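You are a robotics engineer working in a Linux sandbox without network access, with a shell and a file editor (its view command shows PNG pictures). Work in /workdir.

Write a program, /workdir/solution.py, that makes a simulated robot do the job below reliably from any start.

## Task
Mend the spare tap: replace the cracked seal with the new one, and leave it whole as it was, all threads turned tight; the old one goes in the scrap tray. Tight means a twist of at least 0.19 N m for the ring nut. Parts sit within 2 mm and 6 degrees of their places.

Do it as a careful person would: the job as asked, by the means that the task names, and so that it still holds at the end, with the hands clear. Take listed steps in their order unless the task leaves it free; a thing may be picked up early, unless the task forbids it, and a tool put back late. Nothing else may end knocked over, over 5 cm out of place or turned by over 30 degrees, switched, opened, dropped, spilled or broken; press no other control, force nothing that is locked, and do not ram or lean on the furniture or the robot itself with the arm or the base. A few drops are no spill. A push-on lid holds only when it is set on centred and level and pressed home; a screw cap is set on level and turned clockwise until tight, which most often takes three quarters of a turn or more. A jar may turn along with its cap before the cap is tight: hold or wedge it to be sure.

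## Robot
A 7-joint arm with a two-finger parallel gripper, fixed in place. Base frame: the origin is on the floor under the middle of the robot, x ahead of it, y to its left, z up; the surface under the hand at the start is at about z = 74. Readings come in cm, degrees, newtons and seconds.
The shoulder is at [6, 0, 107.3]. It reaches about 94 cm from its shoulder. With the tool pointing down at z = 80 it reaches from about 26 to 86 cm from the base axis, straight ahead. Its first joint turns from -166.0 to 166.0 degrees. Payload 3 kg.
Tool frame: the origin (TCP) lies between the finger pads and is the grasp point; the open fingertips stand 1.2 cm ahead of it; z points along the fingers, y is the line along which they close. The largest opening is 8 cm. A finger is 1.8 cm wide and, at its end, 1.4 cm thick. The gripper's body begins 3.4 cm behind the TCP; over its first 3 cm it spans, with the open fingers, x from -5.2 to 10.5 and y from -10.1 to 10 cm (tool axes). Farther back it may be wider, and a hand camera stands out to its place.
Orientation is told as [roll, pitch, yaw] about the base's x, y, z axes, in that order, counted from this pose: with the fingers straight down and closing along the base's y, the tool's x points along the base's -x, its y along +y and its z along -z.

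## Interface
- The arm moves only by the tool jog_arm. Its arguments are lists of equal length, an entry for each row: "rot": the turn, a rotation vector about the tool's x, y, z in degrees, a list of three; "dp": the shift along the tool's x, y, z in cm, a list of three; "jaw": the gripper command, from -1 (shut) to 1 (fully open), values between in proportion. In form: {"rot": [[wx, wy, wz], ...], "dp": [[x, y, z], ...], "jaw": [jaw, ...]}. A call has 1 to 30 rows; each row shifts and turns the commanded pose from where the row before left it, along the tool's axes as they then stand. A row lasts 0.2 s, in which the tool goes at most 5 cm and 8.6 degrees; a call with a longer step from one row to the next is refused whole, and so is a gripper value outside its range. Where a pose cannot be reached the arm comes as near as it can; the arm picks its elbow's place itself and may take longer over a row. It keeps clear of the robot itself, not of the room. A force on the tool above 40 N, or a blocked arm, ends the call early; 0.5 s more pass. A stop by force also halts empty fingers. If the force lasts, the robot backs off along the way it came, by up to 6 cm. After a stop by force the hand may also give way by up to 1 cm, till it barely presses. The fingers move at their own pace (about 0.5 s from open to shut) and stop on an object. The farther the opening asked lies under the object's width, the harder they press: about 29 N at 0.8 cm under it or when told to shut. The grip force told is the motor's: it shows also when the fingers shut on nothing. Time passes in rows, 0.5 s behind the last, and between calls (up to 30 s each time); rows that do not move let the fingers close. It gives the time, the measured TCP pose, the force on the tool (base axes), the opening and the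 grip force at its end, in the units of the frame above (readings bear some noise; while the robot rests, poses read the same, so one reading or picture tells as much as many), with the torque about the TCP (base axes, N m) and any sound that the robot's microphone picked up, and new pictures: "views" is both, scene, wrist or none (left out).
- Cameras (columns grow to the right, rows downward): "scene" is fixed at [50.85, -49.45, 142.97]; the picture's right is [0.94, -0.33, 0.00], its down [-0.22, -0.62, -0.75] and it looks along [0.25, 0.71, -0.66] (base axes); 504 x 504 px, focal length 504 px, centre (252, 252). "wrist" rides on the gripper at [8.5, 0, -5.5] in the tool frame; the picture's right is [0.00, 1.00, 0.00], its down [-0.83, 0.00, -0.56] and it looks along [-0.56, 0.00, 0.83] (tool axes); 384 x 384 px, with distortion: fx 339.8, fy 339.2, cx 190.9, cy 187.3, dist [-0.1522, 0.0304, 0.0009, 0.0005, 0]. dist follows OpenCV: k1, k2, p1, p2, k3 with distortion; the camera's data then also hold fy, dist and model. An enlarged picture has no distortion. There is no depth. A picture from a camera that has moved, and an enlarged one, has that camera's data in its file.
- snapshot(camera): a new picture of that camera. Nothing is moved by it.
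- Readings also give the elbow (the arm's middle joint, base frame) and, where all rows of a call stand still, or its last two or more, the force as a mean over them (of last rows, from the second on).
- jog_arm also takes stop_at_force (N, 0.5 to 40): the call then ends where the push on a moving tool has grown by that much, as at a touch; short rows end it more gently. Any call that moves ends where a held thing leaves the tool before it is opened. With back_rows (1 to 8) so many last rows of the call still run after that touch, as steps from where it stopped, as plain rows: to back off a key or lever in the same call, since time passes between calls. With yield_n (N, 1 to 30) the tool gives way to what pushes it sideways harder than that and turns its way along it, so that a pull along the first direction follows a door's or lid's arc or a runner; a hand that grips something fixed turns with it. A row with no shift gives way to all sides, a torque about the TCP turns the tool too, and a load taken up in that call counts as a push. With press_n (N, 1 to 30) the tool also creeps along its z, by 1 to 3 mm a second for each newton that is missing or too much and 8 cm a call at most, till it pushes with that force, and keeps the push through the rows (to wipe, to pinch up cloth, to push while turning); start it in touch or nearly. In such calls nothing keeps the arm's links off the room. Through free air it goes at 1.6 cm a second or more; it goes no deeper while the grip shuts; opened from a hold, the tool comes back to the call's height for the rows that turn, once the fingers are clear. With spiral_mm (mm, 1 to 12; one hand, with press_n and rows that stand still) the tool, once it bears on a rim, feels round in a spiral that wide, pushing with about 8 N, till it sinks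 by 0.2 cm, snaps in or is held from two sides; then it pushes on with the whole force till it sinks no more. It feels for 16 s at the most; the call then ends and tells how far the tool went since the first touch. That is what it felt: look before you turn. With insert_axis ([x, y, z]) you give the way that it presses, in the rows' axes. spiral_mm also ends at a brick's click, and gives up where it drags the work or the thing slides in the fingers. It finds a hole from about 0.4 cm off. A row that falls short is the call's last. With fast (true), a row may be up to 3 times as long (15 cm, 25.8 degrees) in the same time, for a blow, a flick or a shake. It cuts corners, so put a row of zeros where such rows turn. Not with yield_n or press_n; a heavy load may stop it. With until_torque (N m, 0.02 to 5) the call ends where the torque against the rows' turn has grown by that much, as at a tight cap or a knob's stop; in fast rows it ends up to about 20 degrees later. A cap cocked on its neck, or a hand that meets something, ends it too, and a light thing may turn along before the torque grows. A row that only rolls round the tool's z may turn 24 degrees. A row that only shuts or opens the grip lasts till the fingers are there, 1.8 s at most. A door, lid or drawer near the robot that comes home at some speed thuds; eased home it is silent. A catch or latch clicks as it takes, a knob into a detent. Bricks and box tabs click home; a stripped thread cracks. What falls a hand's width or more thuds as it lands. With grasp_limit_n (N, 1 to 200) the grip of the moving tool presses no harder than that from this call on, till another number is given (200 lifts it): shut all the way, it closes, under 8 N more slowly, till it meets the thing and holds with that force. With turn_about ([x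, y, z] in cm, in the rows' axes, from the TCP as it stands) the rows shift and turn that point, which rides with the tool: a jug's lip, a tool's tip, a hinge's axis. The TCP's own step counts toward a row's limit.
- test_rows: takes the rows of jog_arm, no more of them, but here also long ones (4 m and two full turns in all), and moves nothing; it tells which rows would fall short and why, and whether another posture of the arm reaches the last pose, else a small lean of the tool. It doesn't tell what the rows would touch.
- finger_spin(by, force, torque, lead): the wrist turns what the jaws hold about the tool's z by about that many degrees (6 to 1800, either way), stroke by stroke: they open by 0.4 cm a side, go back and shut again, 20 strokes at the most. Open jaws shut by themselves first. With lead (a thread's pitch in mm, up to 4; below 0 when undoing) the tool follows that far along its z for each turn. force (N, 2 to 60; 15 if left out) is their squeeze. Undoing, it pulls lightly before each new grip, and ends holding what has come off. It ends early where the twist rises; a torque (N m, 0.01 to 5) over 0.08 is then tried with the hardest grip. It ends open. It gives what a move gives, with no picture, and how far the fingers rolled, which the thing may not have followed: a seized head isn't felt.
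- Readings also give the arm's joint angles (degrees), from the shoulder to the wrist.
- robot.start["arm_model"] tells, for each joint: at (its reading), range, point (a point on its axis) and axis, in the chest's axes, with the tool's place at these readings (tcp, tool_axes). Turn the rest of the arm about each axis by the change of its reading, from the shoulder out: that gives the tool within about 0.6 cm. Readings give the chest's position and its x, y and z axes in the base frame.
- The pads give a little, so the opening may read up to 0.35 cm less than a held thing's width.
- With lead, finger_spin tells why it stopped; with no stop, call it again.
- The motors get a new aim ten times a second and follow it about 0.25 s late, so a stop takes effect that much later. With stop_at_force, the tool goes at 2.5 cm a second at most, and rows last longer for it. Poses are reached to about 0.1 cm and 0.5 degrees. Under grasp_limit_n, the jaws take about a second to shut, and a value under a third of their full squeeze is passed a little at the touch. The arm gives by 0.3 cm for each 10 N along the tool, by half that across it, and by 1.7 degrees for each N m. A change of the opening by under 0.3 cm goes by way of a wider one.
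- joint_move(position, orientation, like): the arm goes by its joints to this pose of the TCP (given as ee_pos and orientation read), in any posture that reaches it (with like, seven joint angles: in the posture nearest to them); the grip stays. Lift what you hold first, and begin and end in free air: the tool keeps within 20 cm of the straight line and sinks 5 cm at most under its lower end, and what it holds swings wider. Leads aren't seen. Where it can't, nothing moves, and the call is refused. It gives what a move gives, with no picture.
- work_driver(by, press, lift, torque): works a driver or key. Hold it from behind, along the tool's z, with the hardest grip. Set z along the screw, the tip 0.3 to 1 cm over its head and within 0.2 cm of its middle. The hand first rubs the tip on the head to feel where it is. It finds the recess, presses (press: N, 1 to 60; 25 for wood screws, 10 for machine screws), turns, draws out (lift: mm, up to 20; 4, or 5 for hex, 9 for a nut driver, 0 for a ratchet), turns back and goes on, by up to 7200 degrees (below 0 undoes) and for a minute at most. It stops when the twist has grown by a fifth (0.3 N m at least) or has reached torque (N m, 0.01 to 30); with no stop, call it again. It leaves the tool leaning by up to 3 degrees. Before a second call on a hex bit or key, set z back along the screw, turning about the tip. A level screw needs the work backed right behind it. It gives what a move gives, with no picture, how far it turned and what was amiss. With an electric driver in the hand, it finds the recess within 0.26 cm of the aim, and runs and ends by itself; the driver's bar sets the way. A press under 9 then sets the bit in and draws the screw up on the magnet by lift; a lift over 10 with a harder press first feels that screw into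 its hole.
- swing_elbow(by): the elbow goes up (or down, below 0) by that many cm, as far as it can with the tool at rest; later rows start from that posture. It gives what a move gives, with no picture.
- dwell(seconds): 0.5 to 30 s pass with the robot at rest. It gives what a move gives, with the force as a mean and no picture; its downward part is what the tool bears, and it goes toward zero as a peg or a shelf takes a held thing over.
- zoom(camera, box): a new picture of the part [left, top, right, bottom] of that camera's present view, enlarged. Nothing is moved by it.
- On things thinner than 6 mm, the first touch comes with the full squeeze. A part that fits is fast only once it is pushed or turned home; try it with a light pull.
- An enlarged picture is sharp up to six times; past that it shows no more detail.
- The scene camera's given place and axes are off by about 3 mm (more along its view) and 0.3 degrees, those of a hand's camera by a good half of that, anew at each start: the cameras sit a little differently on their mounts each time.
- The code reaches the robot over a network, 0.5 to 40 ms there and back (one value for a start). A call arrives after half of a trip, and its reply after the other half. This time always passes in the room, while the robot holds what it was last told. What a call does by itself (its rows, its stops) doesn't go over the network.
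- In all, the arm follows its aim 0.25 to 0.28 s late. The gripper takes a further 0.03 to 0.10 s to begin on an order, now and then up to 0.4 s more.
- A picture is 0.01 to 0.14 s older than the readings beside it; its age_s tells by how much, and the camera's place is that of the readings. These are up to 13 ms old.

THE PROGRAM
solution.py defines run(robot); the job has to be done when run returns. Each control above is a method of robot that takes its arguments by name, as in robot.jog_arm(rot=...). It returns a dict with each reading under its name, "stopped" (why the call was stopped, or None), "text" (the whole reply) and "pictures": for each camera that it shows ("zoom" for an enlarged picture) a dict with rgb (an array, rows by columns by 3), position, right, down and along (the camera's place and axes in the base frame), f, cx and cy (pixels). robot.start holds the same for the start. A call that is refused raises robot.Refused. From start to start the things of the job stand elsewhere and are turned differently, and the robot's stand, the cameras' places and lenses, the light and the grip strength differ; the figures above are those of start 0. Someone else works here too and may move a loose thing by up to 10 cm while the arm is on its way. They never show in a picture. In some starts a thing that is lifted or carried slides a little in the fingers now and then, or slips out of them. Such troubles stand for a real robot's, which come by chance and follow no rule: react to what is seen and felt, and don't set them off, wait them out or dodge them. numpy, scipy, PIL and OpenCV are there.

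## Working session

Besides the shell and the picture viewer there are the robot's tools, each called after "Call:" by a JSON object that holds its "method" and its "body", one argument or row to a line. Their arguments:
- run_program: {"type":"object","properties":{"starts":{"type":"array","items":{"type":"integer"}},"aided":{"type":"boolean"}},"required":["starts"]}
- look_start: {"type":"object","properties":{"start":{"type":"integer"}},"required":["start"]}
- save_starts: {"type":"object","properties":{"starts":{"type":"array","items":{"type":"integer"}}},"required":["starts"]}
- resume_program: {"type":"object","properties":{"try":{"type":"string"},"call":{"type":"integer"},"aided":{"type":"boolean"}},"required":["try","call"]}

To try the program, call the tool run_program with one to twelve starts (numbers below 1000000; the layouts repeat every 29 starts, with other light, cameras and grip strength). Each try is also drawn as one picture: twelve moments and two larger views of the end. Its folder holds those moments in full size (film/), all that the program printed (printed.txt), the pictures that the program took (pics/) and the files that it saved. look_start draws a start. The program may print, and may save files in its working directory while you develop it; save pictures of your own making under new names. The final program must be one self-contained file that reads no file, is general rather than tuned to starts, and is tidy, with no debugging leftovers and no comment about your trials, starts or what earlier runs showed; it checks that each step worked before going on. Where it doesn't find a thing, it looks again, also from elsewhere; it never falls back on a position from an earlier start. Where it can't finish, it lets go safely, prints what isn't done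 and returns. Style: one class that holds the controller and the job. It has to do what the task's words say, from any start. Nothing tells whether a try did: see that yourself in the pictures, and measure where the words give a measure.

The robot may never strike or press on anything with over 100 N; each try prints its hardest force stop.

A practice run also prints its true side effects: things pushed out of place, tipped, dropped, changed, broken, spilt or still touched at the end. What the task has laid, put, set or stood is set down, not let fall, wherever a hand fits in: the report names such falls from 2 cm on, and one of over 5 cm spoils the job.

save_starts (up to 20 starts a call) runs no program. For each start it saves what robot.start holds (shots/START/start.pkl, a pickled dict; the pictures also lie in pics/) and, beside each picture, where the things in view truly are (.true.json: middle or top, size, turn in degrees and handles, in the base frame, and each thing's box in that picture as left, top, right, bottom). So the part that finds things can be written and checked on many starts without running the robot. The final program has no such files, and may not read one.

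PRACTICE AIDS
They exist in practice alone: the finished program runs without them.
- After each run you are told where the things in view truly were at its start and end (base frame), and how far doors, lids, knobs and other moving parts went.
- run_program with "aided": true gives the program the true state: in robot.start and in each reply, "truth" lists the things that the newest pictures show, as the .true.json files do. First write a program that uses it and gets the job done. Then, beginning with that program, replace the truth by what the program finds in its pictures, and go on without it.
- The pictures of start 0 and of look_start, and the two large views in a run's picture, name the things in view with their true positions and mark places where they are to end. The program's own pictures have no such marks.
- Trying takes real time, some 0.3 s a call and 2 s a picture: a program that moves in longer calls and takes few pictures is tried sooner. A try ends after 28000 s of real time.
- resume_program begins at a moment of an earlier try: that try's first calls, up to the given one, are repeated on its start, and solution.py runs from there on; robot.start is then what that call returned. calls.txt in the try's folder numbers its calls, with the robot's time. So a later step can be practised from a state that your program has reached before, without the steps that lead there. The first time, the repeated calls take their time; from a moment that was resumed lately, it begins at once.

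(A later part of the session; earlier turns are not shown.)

```bash
cd /workdir && cat src/c_vision.py src/d_parts.py
```

```text
# ---------------------------------------------------------------- pictures

def project(view, points):
    """Pixel coordinates of base-frame points."""
    local = (np.asarray(points) - view['origin']) @ view['axes']
    depth = np.maximum(local[..., 2], 0.01)
    x, y = np.clip(local[..., 0] / depth, -3, 3), np.clip(local[..., 1] / depth, -3, 3)
    k1, k2, p1, p2 = view['dist'][:4]
    r2 = np.minimum(x * x + y * y, 1.0)
    gain = 1 + k1 * r2 + k2 * r2 * r2
    x, y = x * gain + 2 * p1 * x * y + p2 * (r2 + 2 * x * x), y * gain + p1 * (r2 + 2 * y * y) + 2 * p2 * x * y
    return np.stack([x, y], axis=-1) * view['focal'] + view['centre']


def on_plane(view, pixel, z):
    """Where the ray through a pixel of an undistorted picture meets the height z."""
    ray = view['axes'] @ np.r_[(pixel - view['centre']) / view['focal'], 1]
    return view['origin'] + ray * (z - view['origin'][2]) / ray[2]


def sample(image, pixels):
    pixels = np.asarray(pixels, np.float32)
    flat = pixels.reshape(-1, pixels.shape[-2], 2)
    values = cv2.remap(np.asarray(image, np.float32), flat, None, cv2.INTER_LINEAR)
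    return values.reshape(pixels.shape[:-1] + image.shape[2:])


def log_colour(view, blur):
    return np.log(cv2.GaussianBlur(view['rgb'].astype(np.float32), (0, 0), blur) + 8)


def slopes(image):
    return cv2.Sobel(image, -1, 1, 0) / 8, cv2.Sobel(image, -1, 0, 1) / 8


def table_mask(view):
    """Pixels of the bare table top: the large, smooth, greenish patches."""
    colour = log_colour(view, 1.5)
    green = colour[..., 1] - (colour[..., 0] + colour[..., 2]) / 2
    smooth = (np.hypot(*slopes(colour)).max(axis=2) < 0.02) & (np.hypot(*slopes(green)) < 0.008)
    smooth = cv2.morphologyEx(smooth.astype(np.uint8), cv2.MORPH_OPEN, np.ones((3, 3)))
    labels = cv2.connectedComponents(smooth, connectivity=4)[1]
    area = np.bincount(labels.ravel())
    tint, warmth = (np.bincount(labels.ravel(), v.ravel()) / np.maximum(area, 1)
                    for v in (green, colour[..., 0] - colour[..., 2]))
    area[0] = 0
    main = np.argmax(area * np.clip(tint + 0.01, 0, 0.06))
    alike = (area > 0.012 * labels.size) & (abs(tint - tint[main]) < 0.04) & (abs(warmth - warmth[main]) < 0.25)
    return alike[labels] & (green > tint[main] - 0.075)


def find_dots(view, distance):
    """Pixel centres of the lever's red and blue dot, seen from about that distance, or None."""
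    size = 2 * DOT_RADIUS * view['focal'][0] / distance
    r, g, b = np.moveaxis(log_colour(view, 1.0), 2, 0)
    found = []
    for strength in (r - (g + b) / 2, b - (r + g) / 2):
        spots = []
        for level in np.arange(0.2, 1.1, 0.07):
            for contour in cv2.findContours((strength > level).astype(np.uint8), cv2.RETR_LIST, cv2.CHAIN_APPROX_NONE)[0]:
                if not max(8, 1.2 * size) < len(contour) < 4.5 * size:
                    continue
                centre, (minor, major), angle = cv2.fitEllipse(contour)
                if 0.75 < major / size < 1.3 and minor > 0.25 * major:
                    local = (contour[:, 0] - centre) @ turn('z', angle)[:2, :2] / [minor, major]
                    roughness = np.std(np.linalg.norm(local, axis=1)) * 2 * minor
                    if roughness < 0.35 + 0.012 * size:
                        spots.append((roughness + 2 * abs(major / size - 1), np.array(centre)))
        found.append(spots)
    pairs = [(a + b, red, blue) for a, red in found[0] for b, blue in found[1]
             if 0.45 < np.linalg.norm(red - blue) / size * 2 * DOT_RADIUS / DOT_GAP < 1.3]
    return np.array(min(pairs, key=lambda pair: pair[0])[1:]) if pairs else None


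def outline_pixels(view, edges, pose):
    """Pixels, unit normals and visibility of a part's edge samples at one pose or at many."""
    origin, back = pose[0][..., None, :], np.swapaxes(pose[1], -1, -2)
    points = edges[:, 0] @ back + origin
    pixels = project(view, points)
    along = project(view, points + 0.02 * edges[:, 1] @ back) - pixels
    normals = along[..., ::-1] * [1, -1] / (np.linalg.norm(along, axis=-1, keepdims=True) + 1e-9)
    sight = view['origin'] - points
    facing = np.sum(edges[:, 2] @ back * sight, axis=-1) / np.linalg.norm(sight, axis=-1)
    inside = np.all((pixels > 2) & (pixels < len(view['rgb']) - 3), axis=-1)
    return pixels, normals, inside & ((facing > 0.08) | ~edges[:, 2].any(axis=1))


def edge_contrast(gradient, pixels, normals):
    """The colour step across the normals, less the step along them."""
    gx, gy = sample(gradient[0], pixels), sample(gradient[1], pixels)
    nx, ny = normals[..., :1].astype(np.float32), normals[..., 1:].astype(np.float32)
    across, along = np.linalg.norm(gx * nx + gy * ny, axis=-1), np.linalg.norm(gx * ny - gy * nx, axis=-1)
    return np.maximum(across - along, 0)


def colour_gradient(view, blur):
    return [g * 2.5 * np.hypot(blur, 1) for g in slopes(log_colour(view, blur))]


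def search_outline(view, edges, pose, frame, reach, step, keep=1):
    """The poses, on a grid round pose, at which a part's edges best match the picture.
    reach and step each hold three shifts and three turns along frame's axes."""
    ranges = [np.arange(-round(r / s), round(r / s) + 1) * s if r else [0.0] for r, s in zip(reach, step)]
    changes = np.stack(np.meshgrid(*ranges), axis=-1).reshape(-1, 6)
    scale = view['focal'][0] / np.linalg.norm(pose[0] - view['origin'])
    gradient = colour_gradient(view, max(1.0, 0.45 * scale * max(step[:3])))
    scores = []
    for chunk in np.array_split(changes, 1 + len(changes) // 2000):
        pixels, normals, shown = outline_pixels(view, edges, displaced(pose, frame, chunk))
        contrast = edge_contrast(gradient, pixels, normals)
        scores.append(np.sum(shown * contrast / (contrast + 0.15), axis=1) / np.maximum(shown.sum(axis=1), len(edges) / 2))
    scores, best = np.concatenate(scores), []
    for _ in range(keep):
        change = changes[scores.argmax()]
        best.append(displaced(pose, frame, change))
        scores[np.linalg.norm(changes[:, :3] - change[:3], axis=1) < 2] = -1
    return best


def fit_outline(views, edges, pose, frame, spread):
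    """Draws a part's edges onto those in the pictures; spread is how far each of the six
    coordinates may be off. Returns the pose and the share of the edges that were found."""
    spread, change, share = np.array(spread, float), np.zeros(6), 0.0
    gradients = [colour_gradient(view, 1.0) for view in views]
    for window in (0.2, 0.15, 0.1, 0.08, 0.06, 0.05, 0.05):
        rows, targets, hits, count = [np.eye(6)], [-change / np.maximum(spread, 1e-9)], 0, 0
        for view, gradient in zip(views, gradients):
            scale = view['focal'][0] / np.linalg.norm(pose[0] - view['origin'])
            span = max(2.0, window * scale)
            pixels, normals, shown = outline_pixels(view, edges, displaced(pose, frame, change))
            nudged = outline_pixels(view, edges, displaced(pose, frame, change + 0.01 * np.diag(spread)))[0]
            jacobian = np.sum((nudged - pixels) * normals, axis=-1).T / 0.01
            offsets = np.linspace(-1.5, 1.5, 49) * span
            profile = edge_contrast(gradient, pixels[:, None] + offsets[:, None] * normals[:, None], normals[:, None])
            peaks = (profile[:, 1:-1] > profile[:, :-2]) & (profile[:, 1:-1] >= profile[:, 2:])
            merit = peaks * profile[:, 1:-1] * np.exp(-0.5 * (offsets[1:-1] / span) ** 2)
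            index = merit.argmax(axis=1) + 1
            offset, contrast = offsets[index], profile[np.arange(len(index)), index] * peaks.any(axis=1)
            weight = shown * contrast / (contrast + 0.1) / (1 + (2.5 * offset / span) ** 2)
            gain = np.sqrt(weight) / (0.04 * scale)
            rows.append(jacobian * gain[:, None])
            targets.append(offset * gain)
            hits += np.sum(shown & (contrast > 0.05) & (abs(offset) < max(1.2, 0.04 * scale)))
            count += max(shown.sum(), len(edges) / 3)
        change += spread * np.linalg.lstsq(np.vstack(rows), np.concatenate(targets), rcond=None)[0]
        share = hits / count
    return displaced(pose, frame, change), share


# ---------------------------------------------------------------- the things of the job

# Heights over the table.
PLATE_TOP, SHAFT_TOP, CARTRIDGE_TOP, STEM_TOP, DOTS_TOP = 1.2, 12.7, 14.0, 16.4, 17.6
DOT_RADIUS, DOT_GAP = 0.28, 1.0
PITCH = 0.15                                    # of the nut's thread
LEVER_SAG = 0.18                                # how far the handle's weight tips the dots off the axis
STROKE = (-75, 165)                             # the hand's turns from the arm's bearing that bound a stroke
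NUDGES = [(0, 0), (0.09, 0), (-0.09, 0), (0, 0.09), (0, -0.09), (0.18, 0), (-0.18, 0), (0, 0.18), (0, -0.18)]
TIGHT = 0.19                                    # N m

PLATE = rectangle(12, 16, PLATE_TOP - 0.1, 25)
CORE = np.concatenate([circle(1.05, CARTRIDGE_TOP - 0.05), rectangle(0.88, 0.88, STEM_TOP - 0.03, 8)])
TRAY = rectangle(13, 11, 2.45, 20)
RING = np.concatenate([circle(2.55, 1), circle(2.08, 1), circle(2.55, 0, 1), circle(2.05, 0, -1)])
DOTS = np.concatenate([circle(DOT_RADIUS, 2.8, 0, 24, (0, side * DOT_GAP / 2)) for side in (-1, 1)])
HANDLE = np.concatenate([segment((2.5, side * 0.72, 2.2), (7.3, side * 0.72, 2.2), 14) for side in (-1, 1)]
                        + [segment((7.5, -0.5, 2.1), (7.5, 0.5, 2.1), 8)])
PIPE = np.concatenate([segment((3.5, y, 2.8), (12, y, 4.8), 12) for y in (-0.85, -0.6, 0.6, 0.85)])


def raised(edges, z):
    return edges + np.array([[0, 0, z], [0, 0, 0], [0, 0, 0]])


# seat: height of the underside on the tap; entry: where it first fits closely on the way down;
# grasp: the TCP in the part's frame; width, squeeze: opening and force of the grip;
# face: radius and height of the top; warmth: bounds on log(red / blue) of that top;
# boxes: (from x, to x, half width, top) for the room map.
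PARTS = {
    'lever': dict(seat=14.8, entry=16.4, grasp=(0, 0, 1.6), width=3.95, squeeze=25,
                  edges=np.concatenate([circle(1.97, 2.35), circle(2.0, 0, 1)]), face=(1.4, 2.6), warmth=(-0.9, 0.5),
                  boxes=[(-2, 2, 2, 2.8), (0, 7.6, 0.8, 2.5)]),
    'cover': dict(seat=13.2, entry=14.0, grasp=(0, 0, 1.4), width=4.65, squeeze=20,
                  edges=np.concatenate([circle(1.89, 1.4), circle(1.16, 1.4), circle(2.35, 0.8, 1), circle(2.35, 0, 1)]),
                  face=(1.5, 1.4), warmth=(-0.9, 0.5), boxes=[(-2.4, 2.4, 2.4, 1.4)]),
    'nut': dict(seat=11.5, entry=12.8, grasp=(0, 0, 1.85), width=4.65, squeeze=25,
                edges=np.concatenate([circle(2.35, 1.7), circle(1.2, 1.7), circle(2.35, 0, 1)]),
                face=(1.8, 1.7), warmth=(0.55, 4), boxes=[(-2.4, 2.4, 2.4, 1.7)]),
    'spout': dict(seat=5.5, entry=12.7, grasp=(5, 0, 3.8), width=1.87, squeeze=200,
                  edges=raised(RING, 5), face=(2.3, 6), warmth=(-0.7, 0.5),
                  boxes=[(-2.6, 2.6, 2.6, 6), (0, 15, 1.2, 6.6)]),
    'old seal': dict(seat=4.5, entry=12.7, grasp=(-0.21, 0, 1.68), width=5.05, squeeze=12,
                     edges=RING, face=(2.3, 1), warmth=(0.1, 1.6), boxes=[(-2.6, 2.6, 2.6, 1)]),
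    'new seal': dict(seat=4.5, entry=12.7, grasp=(-0.21, 0, 1.68), width=5.05, squeeze=10,
                     edges=RING, face=(2.3, 1), warmth=(-4, -0.45), boxes=[(-2.6, 2.6, 2.6, 1)]),
}
BOXES = dict({name: part['boxes'] for name, part in PARTS.items()},
             body=[(-6, 6, 8, PLATE_TOP), (-2.6, 2.6, 2.6, STEM_TOP)], tray=[(-6.6, 6.6, 5.6, 2.5)])

# Views of the lever's dots that tie the camera to the tool: the hand's turn from the arm's
# bearing, its lean outward and sideways, and the dots' place in the tool frame.
CALIBRATION_VIEWS = [(0, 10, 0, (-5, 0, 15)), (-50, 0, 0, (-7, 0, 6.5)), (-15, 25, 0, (5.5, 0, 8)),
                     (25, 5, 20, (1, 5, 7.5)), (65, 5, -20, (1, -5, 7.5)), (105, 25, 0, (-3, 0, 7)),
                     (150, 0, 0, (5.5, 0, 7)), (130, 0, 0, (0, 0, 5.5))]


def hand_points(opening):
    """Points on the skin of the fingers, gripper body, camera and wrist, in the tool frame."""
    half = opening / 2
    points = [(x, side * y, z) for x in (-0.9, 0.9) for side in (-1, 1)
              for y, z in ((half, 1.2), (half + 1.4, 1.2), (half + 1.6, -0.6), (half + 2.6, -2.5))]
    points += [(side * x, y, z) for side in (-1, 1) for y in np.linspace(-10, 10, 11) for x, z in ((1.7, -3.3), (3, -9))]
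    points += [(x, y, z) for y in (-1.6, 1.6)
               for x, z in ((-2.9, -4.5), (-5.2, -4.5), (-5.2, -8.4), (5, -7.5), (7.5, -6.2), (9.3, -4.9), (11, -7.1))]
    points += [(r * np.cos(a), r * np.sin(a), z) for r, z in ((5, -13), (6, -18), (7, -24))
               for a in np.arange(8) * np.pi / 4]
    return np.array(points, float)


def footprint(name):
    """Points that cover a thing's ground plan, in its own frame."""
    return np.array([(x, y, 0.0) for start, end, half, _ in BOXES[name]
                     for x in np.linspace(start, end, 2 + int((end - start) / 2.5)) for y in (-half, 0, half)])


def cells(points):
    """Room map indices of points."""
    index = np.clip(np.round((np.asarray(points)[..., :2] - GRID[0]) / CELL).astype(int), 0, len(GRID) - 1)
    return index[..., 0], index[..., 1]


def fill_hull(image, points, value):
    rows, columns = cells(points)
    patch = cv2.fillConvexPoly(np.zeros(image.shape, np.uint8), cv2.convexHull(np.c_[columns, rows].astype(np.int32)), 1)
    return np.where(patch > 0, np.maximum(image, value), image)


def distance_from(mask):
    """Signed distance of each map cell from the masked ones."""
    outside, inside = (cv2.distanceTransform(m.astype(np.uint8), cv2.DIST_L2, 5) for m in (~mask, mask))
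    return np.clip(outside - inside, -200, 200) * CELL


def to_map(view, image, z):
    """An image of the view's size, laid on the room map at height z."""
    points = np.stack(np.broadcast_arrays(GRID[:, None], GRID[None, :], z), axis=-1)
    ahead = (points - view['origin']) @ view['axes'][:, 2] > 1
    return sample(image, project(view, points)) * ahead


def best_rectangles(mask, bare, length, width, count):
    """Centres, turns and scores of the rectangles that the mask fills and the bare table surrounds."""
    mask, bare = mask[::2, ::2].astype(np.float32), bare[::2, ::2].astype(np.float32)
    offsets = np.stack(np.meshgrid(*[np.arange(-15, 16) * 2 * CELL] * 2, indexing='ij'), axis=-1)
    angles, scores = np.arange(0, 180, 6), []

    def mean_over(image, kernel):
        return cv2.filter2D(image, -1, (kernel / kernel.sum()).astype(np.float32))

    for angle in angles:
        beyond = np.max(abs(offsets @ turn('z', angle)[:2, :2]) - [length / 2, width / 2], axis=-1)
        filled = mean_over(mask, np.clip(0.5 - beyond, 0, 1)) - mean_over(mask, (beyond > 0.3) & (beyond < 2.5))
        scores.append(filled * (0.2 + mean_over(bare, (beyond > 1) & (beyond < 5))))
    x, y = np.meshgrid(GRID[::2], GRID[::2], indexing='ij')
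    scores, found = np.array(scores) * (np.hypot(x, y) < 95), []
    for _ in range(count):
        k, i, j = np.unravel_index(scores.argmax(), scores.shape)
        found.append((np.array([x[i, j], y[i, j]]), angles[k], scores[k, i, j]))
        scores *= np.hypot(x - x[i, j], y - y[i, j]) > 10
    return found
```

```bash
cd /workdir && sed -n 1,470p src/e_class.py
```

```text
# ---------------------------------------------------------------- the robot at work

class TapMender:
    """Drives the arm and does the job. A step that goes wrong raises RuntimeError; the hand is
    then emptied safely and the step begins again by looking where things are."""

    def __init__(self, robot):
        self.robot = robot
        model, chest = robot.start['arm_model'], np.array(robot.start['chest position'])
        self.home = np.radians(model['at'])
        self.limits = np.radians(model['range'])
        self.joint_points = np.array(model['point']) + chest
        self.joint_axes = np.array(model['axis']) / np.linalg.norm(model['axis'], axis=1, keepdims=True)
        self.home_tool = np.array(model['tcp']) + chest, Rotation.from_matrix(np.transpose(model['tool_axes'])).as_matrix()
        self.shoulder = self.joint_points[0]

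        self.table = TABLE_GUESS
        self.mount = np.zeros(6)        # the hand camera's shift and turn from its given place
        self.offsets = []               # the TCP as the camera's place gives it, less the TCP as read
        self.offset = np.zeros(3)
        self.jaw = 1.0
        self.poses = {}                 # where the things were last seen or put
        self.held = None                # the name of the thing in the hand
        self.in_hand = None             # its pose in the tool frame
        self.bare = None                # map cells seen as bare table
        self.kept_free = []             # tool poses that nothing may be parked in the way of
        self.strange = None             # heights of the things that are not of this job
        self.read(robot.start)

    # ---- arm model

    def forward(self, joints):
        """The tool's pose, and a point on each joint's axis and its direction."""
        spin, shift, points, axes = LEVEL, np.zeros(3), [], []
        turns = Rotation.from_rotvec(self.joint_axes * (joints - self.home)[:, None]).as_matrix()
        for point, axis, step in zip(self.joint_points, self.joint_axes, turns):
            points.append(spin @ point + shift)
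            axes.append(spin @ axis)
            shift, spin = shift + spin @ (point - step @ point), spin @ step
        return spin @ self.home_tool[0] + shift, spin @ self.home_tool[1], np.array(points), np.array(axes)

    def solve(self, p, R, seed):
        """(strain, joints) for a tool pose, starting from the seed posture; strain is infinite if there is none."""
        joints, middle, half = np.array(seed), self.limits.mean(axis=1), np.ptp(self.limits, axis=1) / 2
        for count in range(60):
            tcp, axes, points, directions = self.forward(joints)
            error = np.r_[(p - tcp) / 30, Rotation.from_matrix(R @ axes.T).as_rotvec()]
            if count >= 25 and abs(error).max() < 1e-3:
                low_wrist = max(0, self.table + 11 - points[5, 2])
                return np.sum(((joints - middle) / half) ** 8) + 0.2 * joints[2] ** 2 + 0.2 * low_wrist, joints
            jacobian = np.r_[np.cross(directions, tcp - points).T / 30, directions.T]
            inverse = jacobian.T @ np.linalg.inv(jacobian @ jacobian.T + 1e-3 * np.eye(6))
            ease = -0.4 * ((joints - middle) / half) ** 7
            ease[2] -= 0.15 * joints[2]
            step = inverse @ error + (count < 25) * (ease - inverse @ jacobian @ ease)
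            joints = np.clip(joints + step * 0.4 / max(0.4, abs(step).max()), *self.limits.T)
        return np.inf, joints

    def posture(self, p, R):
        """The least strained posture for a tool pose."""
        wrists = ((0, -150), (0, -45), (0, 60), (-100, -40), (100, 30))
        seeds = [np.radians([self.bearing(p), 25, 0, 105, roll, 55, twist]) for roll, twist in wrists]
        return min((self.solve(p, R, seed) for seed in seeds), key=lambda found: found[0])

    def bearing(self, point):
        return azimuth_of(point - self.shoulder)

    # ---- motion

    def read(self, reply):
        self.reply = reply
        self.p = np.array(reply['ee_pos']) + self.offset
        self.R = turn('xyz', reply['orientation']) @ TOOL_DOWN
        self.joints = np.radians(reply['joint angles'])
        self.width = reply['width']

    def jog(self, spins, shifts, **options):
        """Runs rows, in as many calls as they need. Returns whether they all ran."""
        for first in range(0, len(spins), 30):
            rot, dp = (np.array(rows[first:first + 30], float).tolist() for rows in (spins, shifts))
            self.read(self.robot.jog_arm(rot=rot, dp=dp, jaw=[self.jaw] * len(rot), **options))
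            self.check_grip()
            if self.reply['stopped']:
                return False
        return True

    def check_grip(self):
        if self.held and self.width < PARTS[self.held]['width'] - 0.7:
            name, self.poses[self.held] = self.held, self.held_pose()
            self.held = None
            raise RuntimeError(f'the {name} left the fingers')

    def rest(self, rows=3):
        self.jog(np.zeros((rows, 3)), np.zeros((rows, 3)))

    def line(self, p, R, step, spin=8.0, eased=True, rest=0, **options):
        """A straight move, at most step cm a row. Returns whether it ran to its end."""
        shift, rotvec = p - self.p, Rotation.from_matrix(self.R.T @ R).as_rotvec(degrees=True)
        count = max(1, int(np.ceil(max(np.linalg.norm(shift) / step, np.linalg.norm(rotvec) / spin) * (1.5 if eased else 1))))
        done = np.linspace(0, 1, count + 1)
        if eased:
            done = done * done * (3 - 2 * done)
        axes = self.R @ Rotation.from_rotvec(np.outer(done, rotvec), degrees=True).as_matrix()
        parts = np.r_[np.diff(done), np.zeros(rest)][:, None]
        shifts = np.r_[shift @ axes[:-1], np.zeros((rest, 3))]
        return self.jog(rotvec * parts, shifts * parts, **options)

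    def move(self, p, R, step=4.5, **options):
        if not self.line(p, R, step, **options):
            raise RuntimeError(f"the arm was stopped on its way ({self.reply['stopped']})")

    def settle(self, p, R):
        """Takes up what is left of the way to a pose."""
        for _ in range(4):
            if abs(self.p - p).max() < 0.035 and angle_between(self.R, R) < 0.3:
                return
            self.move(p, R, 2.0)
        if np.linalg.norm(self.p - p) > 0.4 or angle_between(self.R, R) > 2.5:
            raise RuntimeError('the arm cannot reach its place')

    def feel(self, p, R, force, step=0.5):
        """Moves slowly and stops at a touch. Returns whether there was one."""
        return not self.line(p, R, step, eased=False, stop_at_force=force)

    def rise(self, z):
        if self.p[2] < z - 0.5:
            self.move(at_height(self.p, z), self.R, 3.0 if self.held else 4.5)

    def travel(self, p, R):
        """Takes the tool over the top of everything and straight down to a pose."""
        swing = angle_between(self.R, R)
        if np.linalg.norm((p - self.p)[:2]) > 1.5 or swing > 10:
            if not (self.held is None or swing > 70 and self.held != 'spout') or not self.swing_over(p, R):
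                cruise = self.table + (22.5 if self.held == 'spout' else 21.5)
                self.rise(cruise)
                self.move(at_height(p, max(p[2], cruise)), R, 3.5 if self.held else 4.5)
        self.move(p, R, rest=2)

    def swing_over(self, p, R):
        """Goes by the joints to a good posture high over p. Returns whether it could."""
        self.rise(self.table + 25)
        for height in self.table + np.array([25, 29, 33]):
            top = at_height(p, max(p[2], height))
            strain, joints = self.posture(top, R)
            if strain == np.inf:
                return False
            path = [self.forward(q)[:2] for q in np.linspace(self.joints, joints, 15)]
            if min((hand_points(8) @ axes.T + tcp)[:, 2].min() for tcp, axes in path) > self.table + DOTS_TOP + 2.5:
                break
            self.rise(height + 4)
        orientation = Rotation.from_matrix(R @ TOOL_DOWN).as_euler('xyz', degrees=True)
        try:
            self.read(self.robot.joint_move(position=(top - self.offset).tolist(), orientation=orientation.tolist(),
                                            like=np.degrees(joints).tolist()))
        except self.robot.Refused:
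            return False
        self.check_grip()
        if self.reply['stopped']:
            raise RuntimeError(f"the arm was stopped on its way ({self.reply['stopped']})")
        return True

    def open(self, opening=8.0):
        self.held, self.jaw = None, min(1.0, opening / 4 - 1)
        if abs(self.width - opening) > 0.15:
            self.rest(1)

    def squeeze(self, force):
        self.jaw = -1.0
        self.jog([(0, 0, 0)], [(0, 0, 0)], grasp_limit_n=force)

    # ---- looking

    def view(self, picture, on_hand=True):
        """A picture with its camera, the hand camera's mount being allowed for."""
        origin = np.array(picture['position'], float)
        axes = Rotation.from_matrix(np.transpose([picture['right'], picture['down'], picture['along']])).as_matrix()
        view = dict(rgb=picture['rgb'], origin=origin, axes=axes, dist=picture.get('dist', np.zeros(5)),
                    focal=np.array([picture['f'], picture.get('fy', picture['f'])]),
                    centre=np.array([picture['cx'], picture['cy']]))
        return self.remounted(view, self.mount) if on_hand else view

    @staticmethod
    def remounted(view, mount):
        return dict(view, origin=view['origin'] + view['axes'] @ mount[:3],
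                    axes=view['axes'] @ Rotation.from_rotvec(mount[3:], degrees=True).as_matrix())

    def hand_view(self, reply, kind):
        picture = reply['pictures'][kind]
        self.offsets.append(picture['position'] - self.R @ CAMERA - self.reply['ee_pos'])
        self.offset = np.median(self.offsets, axis=0)
        self.read(self.reply)
        return self.view(picture)

    def photo(self):
        return self.hand_view(self.robot.snapshot(camera='wrist'), 'wrist')

    def close_up(self, point, radius):
        """An enlarged picture of the hand camera round a point."""
        axes = self.R @ np.transpose([(0, 1, 0), np.cross(SIGHT, (0, 1, 0)), SIGHT])
        camera = dict(self.view(self.robot.start['pictures']['wrist']), origin=self.p + self.R @ CAMERA, axes=axes)
        size = len(camera['rgb'])
        half = int(np.clip(radius * camera['focal'][0] / np.linalg.norm(point - camera['origin']), size / 12, size / 2))
        x, y = np.clip(project(camera, point), half, size - half).astype(int).tolist()
        return self.hand_view(self.robot.zoom(camera='wrist', box=[x - half, y - half, x + half, y + half]), 'zoom')

    def look_from(self, point, distance, swing=0.0):
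        """Points the hand camera steeply at a point, from that far."""
        for tilt, aside in ((-15, swing), (0, swing), (15, swing / 2), (30, 0)):
            R = hand(self.bearing(point) + aside, tilt)
            p = point - R @ (CAMERA + distance * SIGHT)
            p[2] = max(p[2], self.table + 25)
            if self.posture(p, R)[0] < 1 and (self.strange is None or self.clearance(p, R) > 2):
                break
        self.travel(p, R)

    # ---- the room

    def heights(self, without=()):
        """The room map: how high things stand over the table, cell by cell."""
        heights = self.strange
        for name, (origin, axes) in self.poses.items():
            if name != self.held and name not in without and not ('body' in without and self.on_tap(name)):
                for start, end, half, top in BOXES[name]:
                    corners = np.array([(x, y, z) for x in (start, end) for y in (-half, half) for z in (0, top)]) @ axes.T + origin
                    heights = fill_hull(heights, corners, corners[:, 2].max() - self.table)
        return heights

    def clearance(self, p, R, opening=8.0, without=()):
        """The sideways gap between the hand and the room, for one TCP place or for many."""
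        skin, heights = hand_points(opening) @ R.T, self.heights(without)
        places = np.asarray(p)
        levels = np.floor(2 * (skin[:, 2] + places[..., 2].min() - self.table - 0.3)) / 2
        levels = np.clip(np.where(levels > 4, levels // 2 * 2, levels), 0, 40)
        gaps = [distance_from(heights > level)[cells(places[..., None, :] + skin[levels == level])].min(axis=-1)
                for level in np.unique(levels)]
        return np.min(gaps, axis=0)

    def map_room(self, views):
        """Marks all that was never seen as bare table, and is no thing of the job, as tall."""
        bare = np.max([to_map(view, table_mask(view), self.table) for view in views], axis=0) > 0.5
        self.strange = np.zeros(bare.shape, np.float32)
        known = distance_from(self.heights() > 0) < 2.0
        labels = cv2.connectedComponents((bare | known).astype(np.uint8), connectivity=4)[1]
        top = labels == labels[cells(self.poses['body'][0])]
        places = np.stack(np.meshgrid(GRID, GRID, indexing='ij'), axis=-1)
        stand = circle(30, 0)[:, 0]
        air = (fill_hull(self.strange, np.r_[places[top], stand[:, :2]], 1) > 0) \
            & (distance_from(fill_hull(self.strange, places[top], 1) > 0) > -1.5)
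        unknown = cv2.morphologyEx((~top & ~air).astype(np.uint8), cv2.MORPH_OPEN, np.ones((5, 5))) > 0
        self.bare = (top | ~air) & ~unknown
        self.strange = unknown * (11 - 1.2 * distance_from(unknown))

    def roomiest(self, choices, opening, without):
        """Of some (cost, TCP, axes), the reachable one with the most room for the hand."""
        merits = [min(self.clearance(p, R, opening, without), 4) - cost for cost, p, R in choices]
        best = None
        for index in np.argsort(merits)[::-1]:
            if best and merits[index] < best[0]:
                break
            _, p, R = choices[index]
            merit = merits[index] - 2 * max(self.posture(p + lift * UP, R)[0] for lift in (0, 14))
            if merit > -np.inf and (not best or merit > best[0]):
                best = merit, p, R
        if not best:
            raise RuntimeError('the arm cannot reach its place')
        return best[1:]

    def slanted_grips(self, centre, tilt, reach, swings=range(-165, 181, 15)):
        """Choices of a slanted hand with its TCP at reach (along the fingers' bearing, up) from centre."""
        bearing = self.bearing(centre)
        return [(abs(wrap(swing + 50)) / 100, centre + reach[0] * heading(bearing + swing) + reach[1] * UP,
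                 side_hand(bearing + swing, tilt)) for swing in swings]

    def shaft_grip(self):
        """The nearly level hand that holds a seal in its seat."""
        choices = self.slanted_grips(self.seat('old seal')[0], 70, (-0.47, 0.87), range(-90, 91, 15))
        return self.roomiest(choices, 8, ('body',))

    def tray_grip(self):
        """The hand that lowers a seal, taken from its seat, into the tray."""
        return self.roomiest(self.slanted_grips(self.poses['tray'][0], 35, (-0.3, 2.9)), 6.3, ('tray',))

    def table_grip(self, name):
        """The tool pose that takes a part where it lies."""
        origin, axes = self.poses[name]
        grasp = np.array(PARTS[name]['grasp'], float)
        if name in ('lever', 'spout'):
            return origin + axes @ grasp, axes @ (hand(180) if name == 'lever' else hand(0, -16))
        if 'seal' in name:
            choices = self.slanted_grips(origin, 45, grasp[::2])
        else:
            choices = [(abs(swing - 45) / 150, origin + grasp, hand(self.bearing(origin) + swing))
                       for swing in range(-45, 136, 15)]
        return self.roomiest(choices, self.opening(name), (name,))

    @staticmethod
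    def opening(name):
        return PARTS[name]['width'] + (3.5 if name == 'spout' else 1.9)

    def parking_place(self):
        """A pose on the bare table for the held part, out of the way of the hand's work on the seals."""
        taken = self.heights()
        for p, R in self.kept_free:
            skin = hand_points(8) @ R.T + p
            taken = fill_hull(taken, skin[skin[:, 2] < self.table + BOXES[self.held][-1][3] + 2], 1)
        free = distance_from((taken > 0) | ~self.bare)
        axis, azimuth = self.poses['body'][0], azimuth_of(self.held_pose()[1][:, 0])
        spots = axis + np.array([(x, y, 0) for x in range(-44, 45, 2) for y in range(-44, 45, 2)])
        reach = np.linalg.norm((spots - self.shoulder)[:, :2], axis=1)
        choices = []
        for swing in range(-60, 61, 20):
            axes = turn('z', azimuth + swing)
            room = free[cells(spots[:, None] + footprint(self.held) @ axes.T)].min(axis=1)
            merit = np.minimum(room, 4) + np.minimum(self.clearance(*self.tool_for((spots, axes))), 4) \
                - np.linalg.norm(spots - axis, axis=1) / 15 - abs(swing) / 80 - np.maximum(abs(reach - 57) - 11, 0) / 4
            for index in np.argsort(-merit)[:4]:
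                strain = self.solve(*self.tool_for((spots[index], axes)), self.joints)[0]
                if room[index] > 1 and strain < np.inf:
                    choices.append((merit[index] - 2 * strain, spots[index], axes))
        if not choices:
            raise RuntimeError(f'there is no room to lay the {self.held} down')
        return max(choices, key=lambda choice: choice[0])[1:]

    # ---- finding things

    def seat(self, name):
        origin, axes = self.poses['body']
        return origin + PARTS[name]['seat'] * UP, axes

    def on_tap(self, name):
        return np.linalg.norm((self.poses[name][0] - self.poses['body'][0])[:2]) < 1.5

    def held_pose(self):
        return self.p + self.R @ self.in_hand[0], self.R @ self.in_hand[1]

    def tool_for(self, pose):
        """The tool pose that brings the held part to a pose."""
        R = pose[1] @ self.in_hand[1].T
        return pose[0] - R @ self.in_hand[0], R

    def spot(self, views):
        """The tray's likeliest pose and the tap's likeliest poses, roughly, from wide views."""
        bare = dark = red = 0
        for view in views:
            table, colour = table_mask(view), log_colour(view, 1.0)
            if table.any():
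                r, g, b = np.moveaxis(colour - np.median(colour[table], axis=0), 2, 0)
                grey = (g < -0.25) & (abs(r - g - 0.1) < 0.3) & (abs(b - g - 0.15) < 0.3)
                bare = np.maximum(bare, to_map(view, table, self.table))
                dark = np.maximum(dark, to_map(view, grey, self.table + PLATE_TOP))
                red = np.maximum(red, to_map(view, (r - g > 0.6) & (g - b < 0.25), self.table + 1.5))
        tray = best_rectangles(red * (1 - bare), bare, 13, 11, 1)[0]
        plates = best_rectangles(dark * (1 - bare), bare, 12, 16, 4)
        plates.sort(key=lambda plate: max(0, np.linalg.norm(plate[0] - tray[0]) - 28) / 40 * (tray[2] > 0.2) - plate[2])
        poses = [(at_height(centre, self.table), turn('z', angle)) for centre, angle, _ in [tray] + plates]
        return poses[0] if tray[2] > 0.2 else None, poses[1:]

    def overview(self, bearing, swings):
        """Pictures from high up round a bearing, and one of the fixed camera."""
        views = []
        for swing in swings:
            self.travel(at_height(self.shoulder + 40 * heading(bearing + swing), self.table + 50), hand(bearing + 0.9 * swing))
            views.append(self.photo())
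        return views + [self.view(self.robot.snapshot(camera='scene')['pictures']['scene'], on_hand=False)]

    def find_tap(self):
        self.poses, self.strange = {}, None
        views = [self.view(self.robot.snapshot(camera='scene')['pictures']['scene'], on_hand=False), self.photo()]
        views = self.overview(self.bearing(self.spot(views)[1][0][0]), (20, -5, -32))
        tray, plates = self.spot(views)
        if tray is None:
            raise RuntimeError('the scrap tray is not to be seen')
        for (origin, _), swing in [(plate, swing) for plate in plates[:3] for swing in (0, 50)]:
            top = origin + DOTS_TOP * UP
            self.look_from(top, 24, swing)
            lever = self.lever_from_dots(self.close_up(top, 7), origin + PARTS['lever']['seat'] * UP)
            if lever:
                break
        else:
            raise RuntimeError('the tap is not to be seen')
        self.poses = {'tray': tray, 'body': (at_height(lever[0], self.table), lever[1])}
        views.append(self.photo())
        self.calibrate()
        views.append(self.photo())
        self.poses.update({name: self.seat(name) for name in ('old seal', 'spout', 'nut', 'cover', 'lever')})
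        self.track_plate(views[-1])
        self.survey = views

    def calibrate(self):
        """Finds the hand camera's mount and the height of the table from many views of the lever's dots."""
        origin, axes = self.poses['body']
        bearing, self.mount, sightings = self.bearing(origin), np.zeros(6), []
        dots = origin + np.array([(0, -DOT_GAP / 2, DOTS_TOP), (0, DOT_GAP / 2, DOTS_TOP)]) @ axes.T
        for swing, outward, sideways, place in CALIBRATION_VIEWS:
            R = turn('z', bearing) @ turn('xy', (sideways, -outward)) @ hand(swing)
            p = dots.mean(axis=0) - R @ place
            if self.posture(p, R)[0] > 1:
                continue
            self.move(p, R, rest=4)
            view = self.close_up(dots.mean(axis=0), 2.2)
            pixels = find_dots(view, np.linalg.norm(dots[0] - view['origin']))
            if pixels is not None:
                sightings.append((view, pixels))
        if len(sightings) < 5:
            raise RuntimeError("the lever's dots were seen too seldom")

        def misfit(x):
            errors = [x[6:] / (0.2, 0.2, 0.5, 0.2, 0.2, 0.2), [(np.linalg.norm(x[:3] - x[3:6]) - DOT_GAP) / 0.01]]
            for view, pixels in sightings:
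                off = project(self.remounted(view, x[6:]), x[:6].reshape(2, 3)) - pixels
                errors.append(off.ravel() * np.linalg.norm(x[:3] - view['origin']) / view['focal'][0] / 0.015)
            return np.concatenate(errors)

        fit = least_squares(misfit, np.r_[dots.ravel(), self.mount], loss='soft_l1', f_scale=2)
        if np.percentile(abs(fit.fun), 80) > 3:
            raise RuntimeError('the views of the lever do not agree')
        red, blue, self.mount = np.split(fit.x, [3, 6])
        self.table = (red[2] + blue[2]) / 2 - DOTS_TOP
        axes = turn('z', azimuth_of(blue - red) - 90)
        self.poses['body'] = at_height((red + blue) / 2 - LEVER_SAG * axes[:, 0], self.table), axes
        self.calibration = fit

    def plan_room(self):
        """Finds the new seal, maps the room and keeps the places of the seals' moves free."""
        centre = self.poses['body'][0]
        self.poses['new seal'] = centre, LEVEL
        self.poses['new seal'] = self.search('new seal', self.survey[:3], centre, 46) or self.poses['new seal']
        self.map_room(self.survey)
        if self.on_tap('new seal'):
            self.hunt('new seal')
        self.kept_free = [self.shaft_grip(), self.tray_grip(), self.table_grip('new seal')]

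    def track_plate(self, view):
        """Follows the tap if it has been pushed or turned. Returns whether its plate was seen."""
        old = self.poses['body']
        for reach, step in ((0.6, 0.15), (12, 0.4)):
            pose = search_outline(view, PLATE, old, LEVEL, (reach, reach, 0, 0, 0, 4 + reach), (step, step, 0, 0, 0, 2))[0]
            pose, share = fit_outline([view], PLATE, pose, LEVEL, (0.3, 0.3, 0, 0, 0, 2))
            if share > 0.5:
                self.shift_tap((pose[0] if np.linalg.norm(pose[0] - old[0]) > 0.4 else old[0], pose[1]))
                return True
        return False

    def shift_tap(self, pose):
        origin, axes = self.poses['body']
        for name in [name for name in self.poses if self.on_tap(name)]:
            self.poses[name] = pose[0] + self.poses[name][0] - origin, pose[1] @ axes.T @ self.poses[name][1]

    def inspect_tap(self, azimuth=None):
        """Hovers over the tap, measures where it stands and returns a close picture of it."""
        for attempt in range(3):
            origin = self.poses['body'][0]
            R = hand(self.bearing(origin) + 45 - 50 * attempt if azimuth is None or attempt else azimuth)
            self.travel(origin + 23 * UP, R)
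            if not self.track_plate(self.photo()):
                self.look_from(origin, 42, 30 * attempt)
                self.track_plate(self.photo())
            elif np.linalg.norm(self.poses['body'][0] - origin) < 2:
                body = self.poses['body']
                view = self.close_up(body[0] + (DOTS_TOP if self.on_tap('lever') else 12.5) * UP, 4.5)
                if not self.on_tap('lever'):
                    pose = search_outline(view, CORE, body, LEVEL, (0.4, 0.4, 0, 0, 0, 0), (0.05, 0.05, 0, 0, 0, 0))[0]
                    pose, share = fit_outline([view], CORE, pose, LEVEL, (0.2, 0.2, 0, 0, 0, 0))
                    if share > 0.4:
                        self.shift_tap(pose)
                return view
        raise RuntimeError('the tap is not to be seen')

    def lever_from_dots(self, view, origin):
        """The pose of the lever, if its dots are seen, standing at the height of origin."""
```

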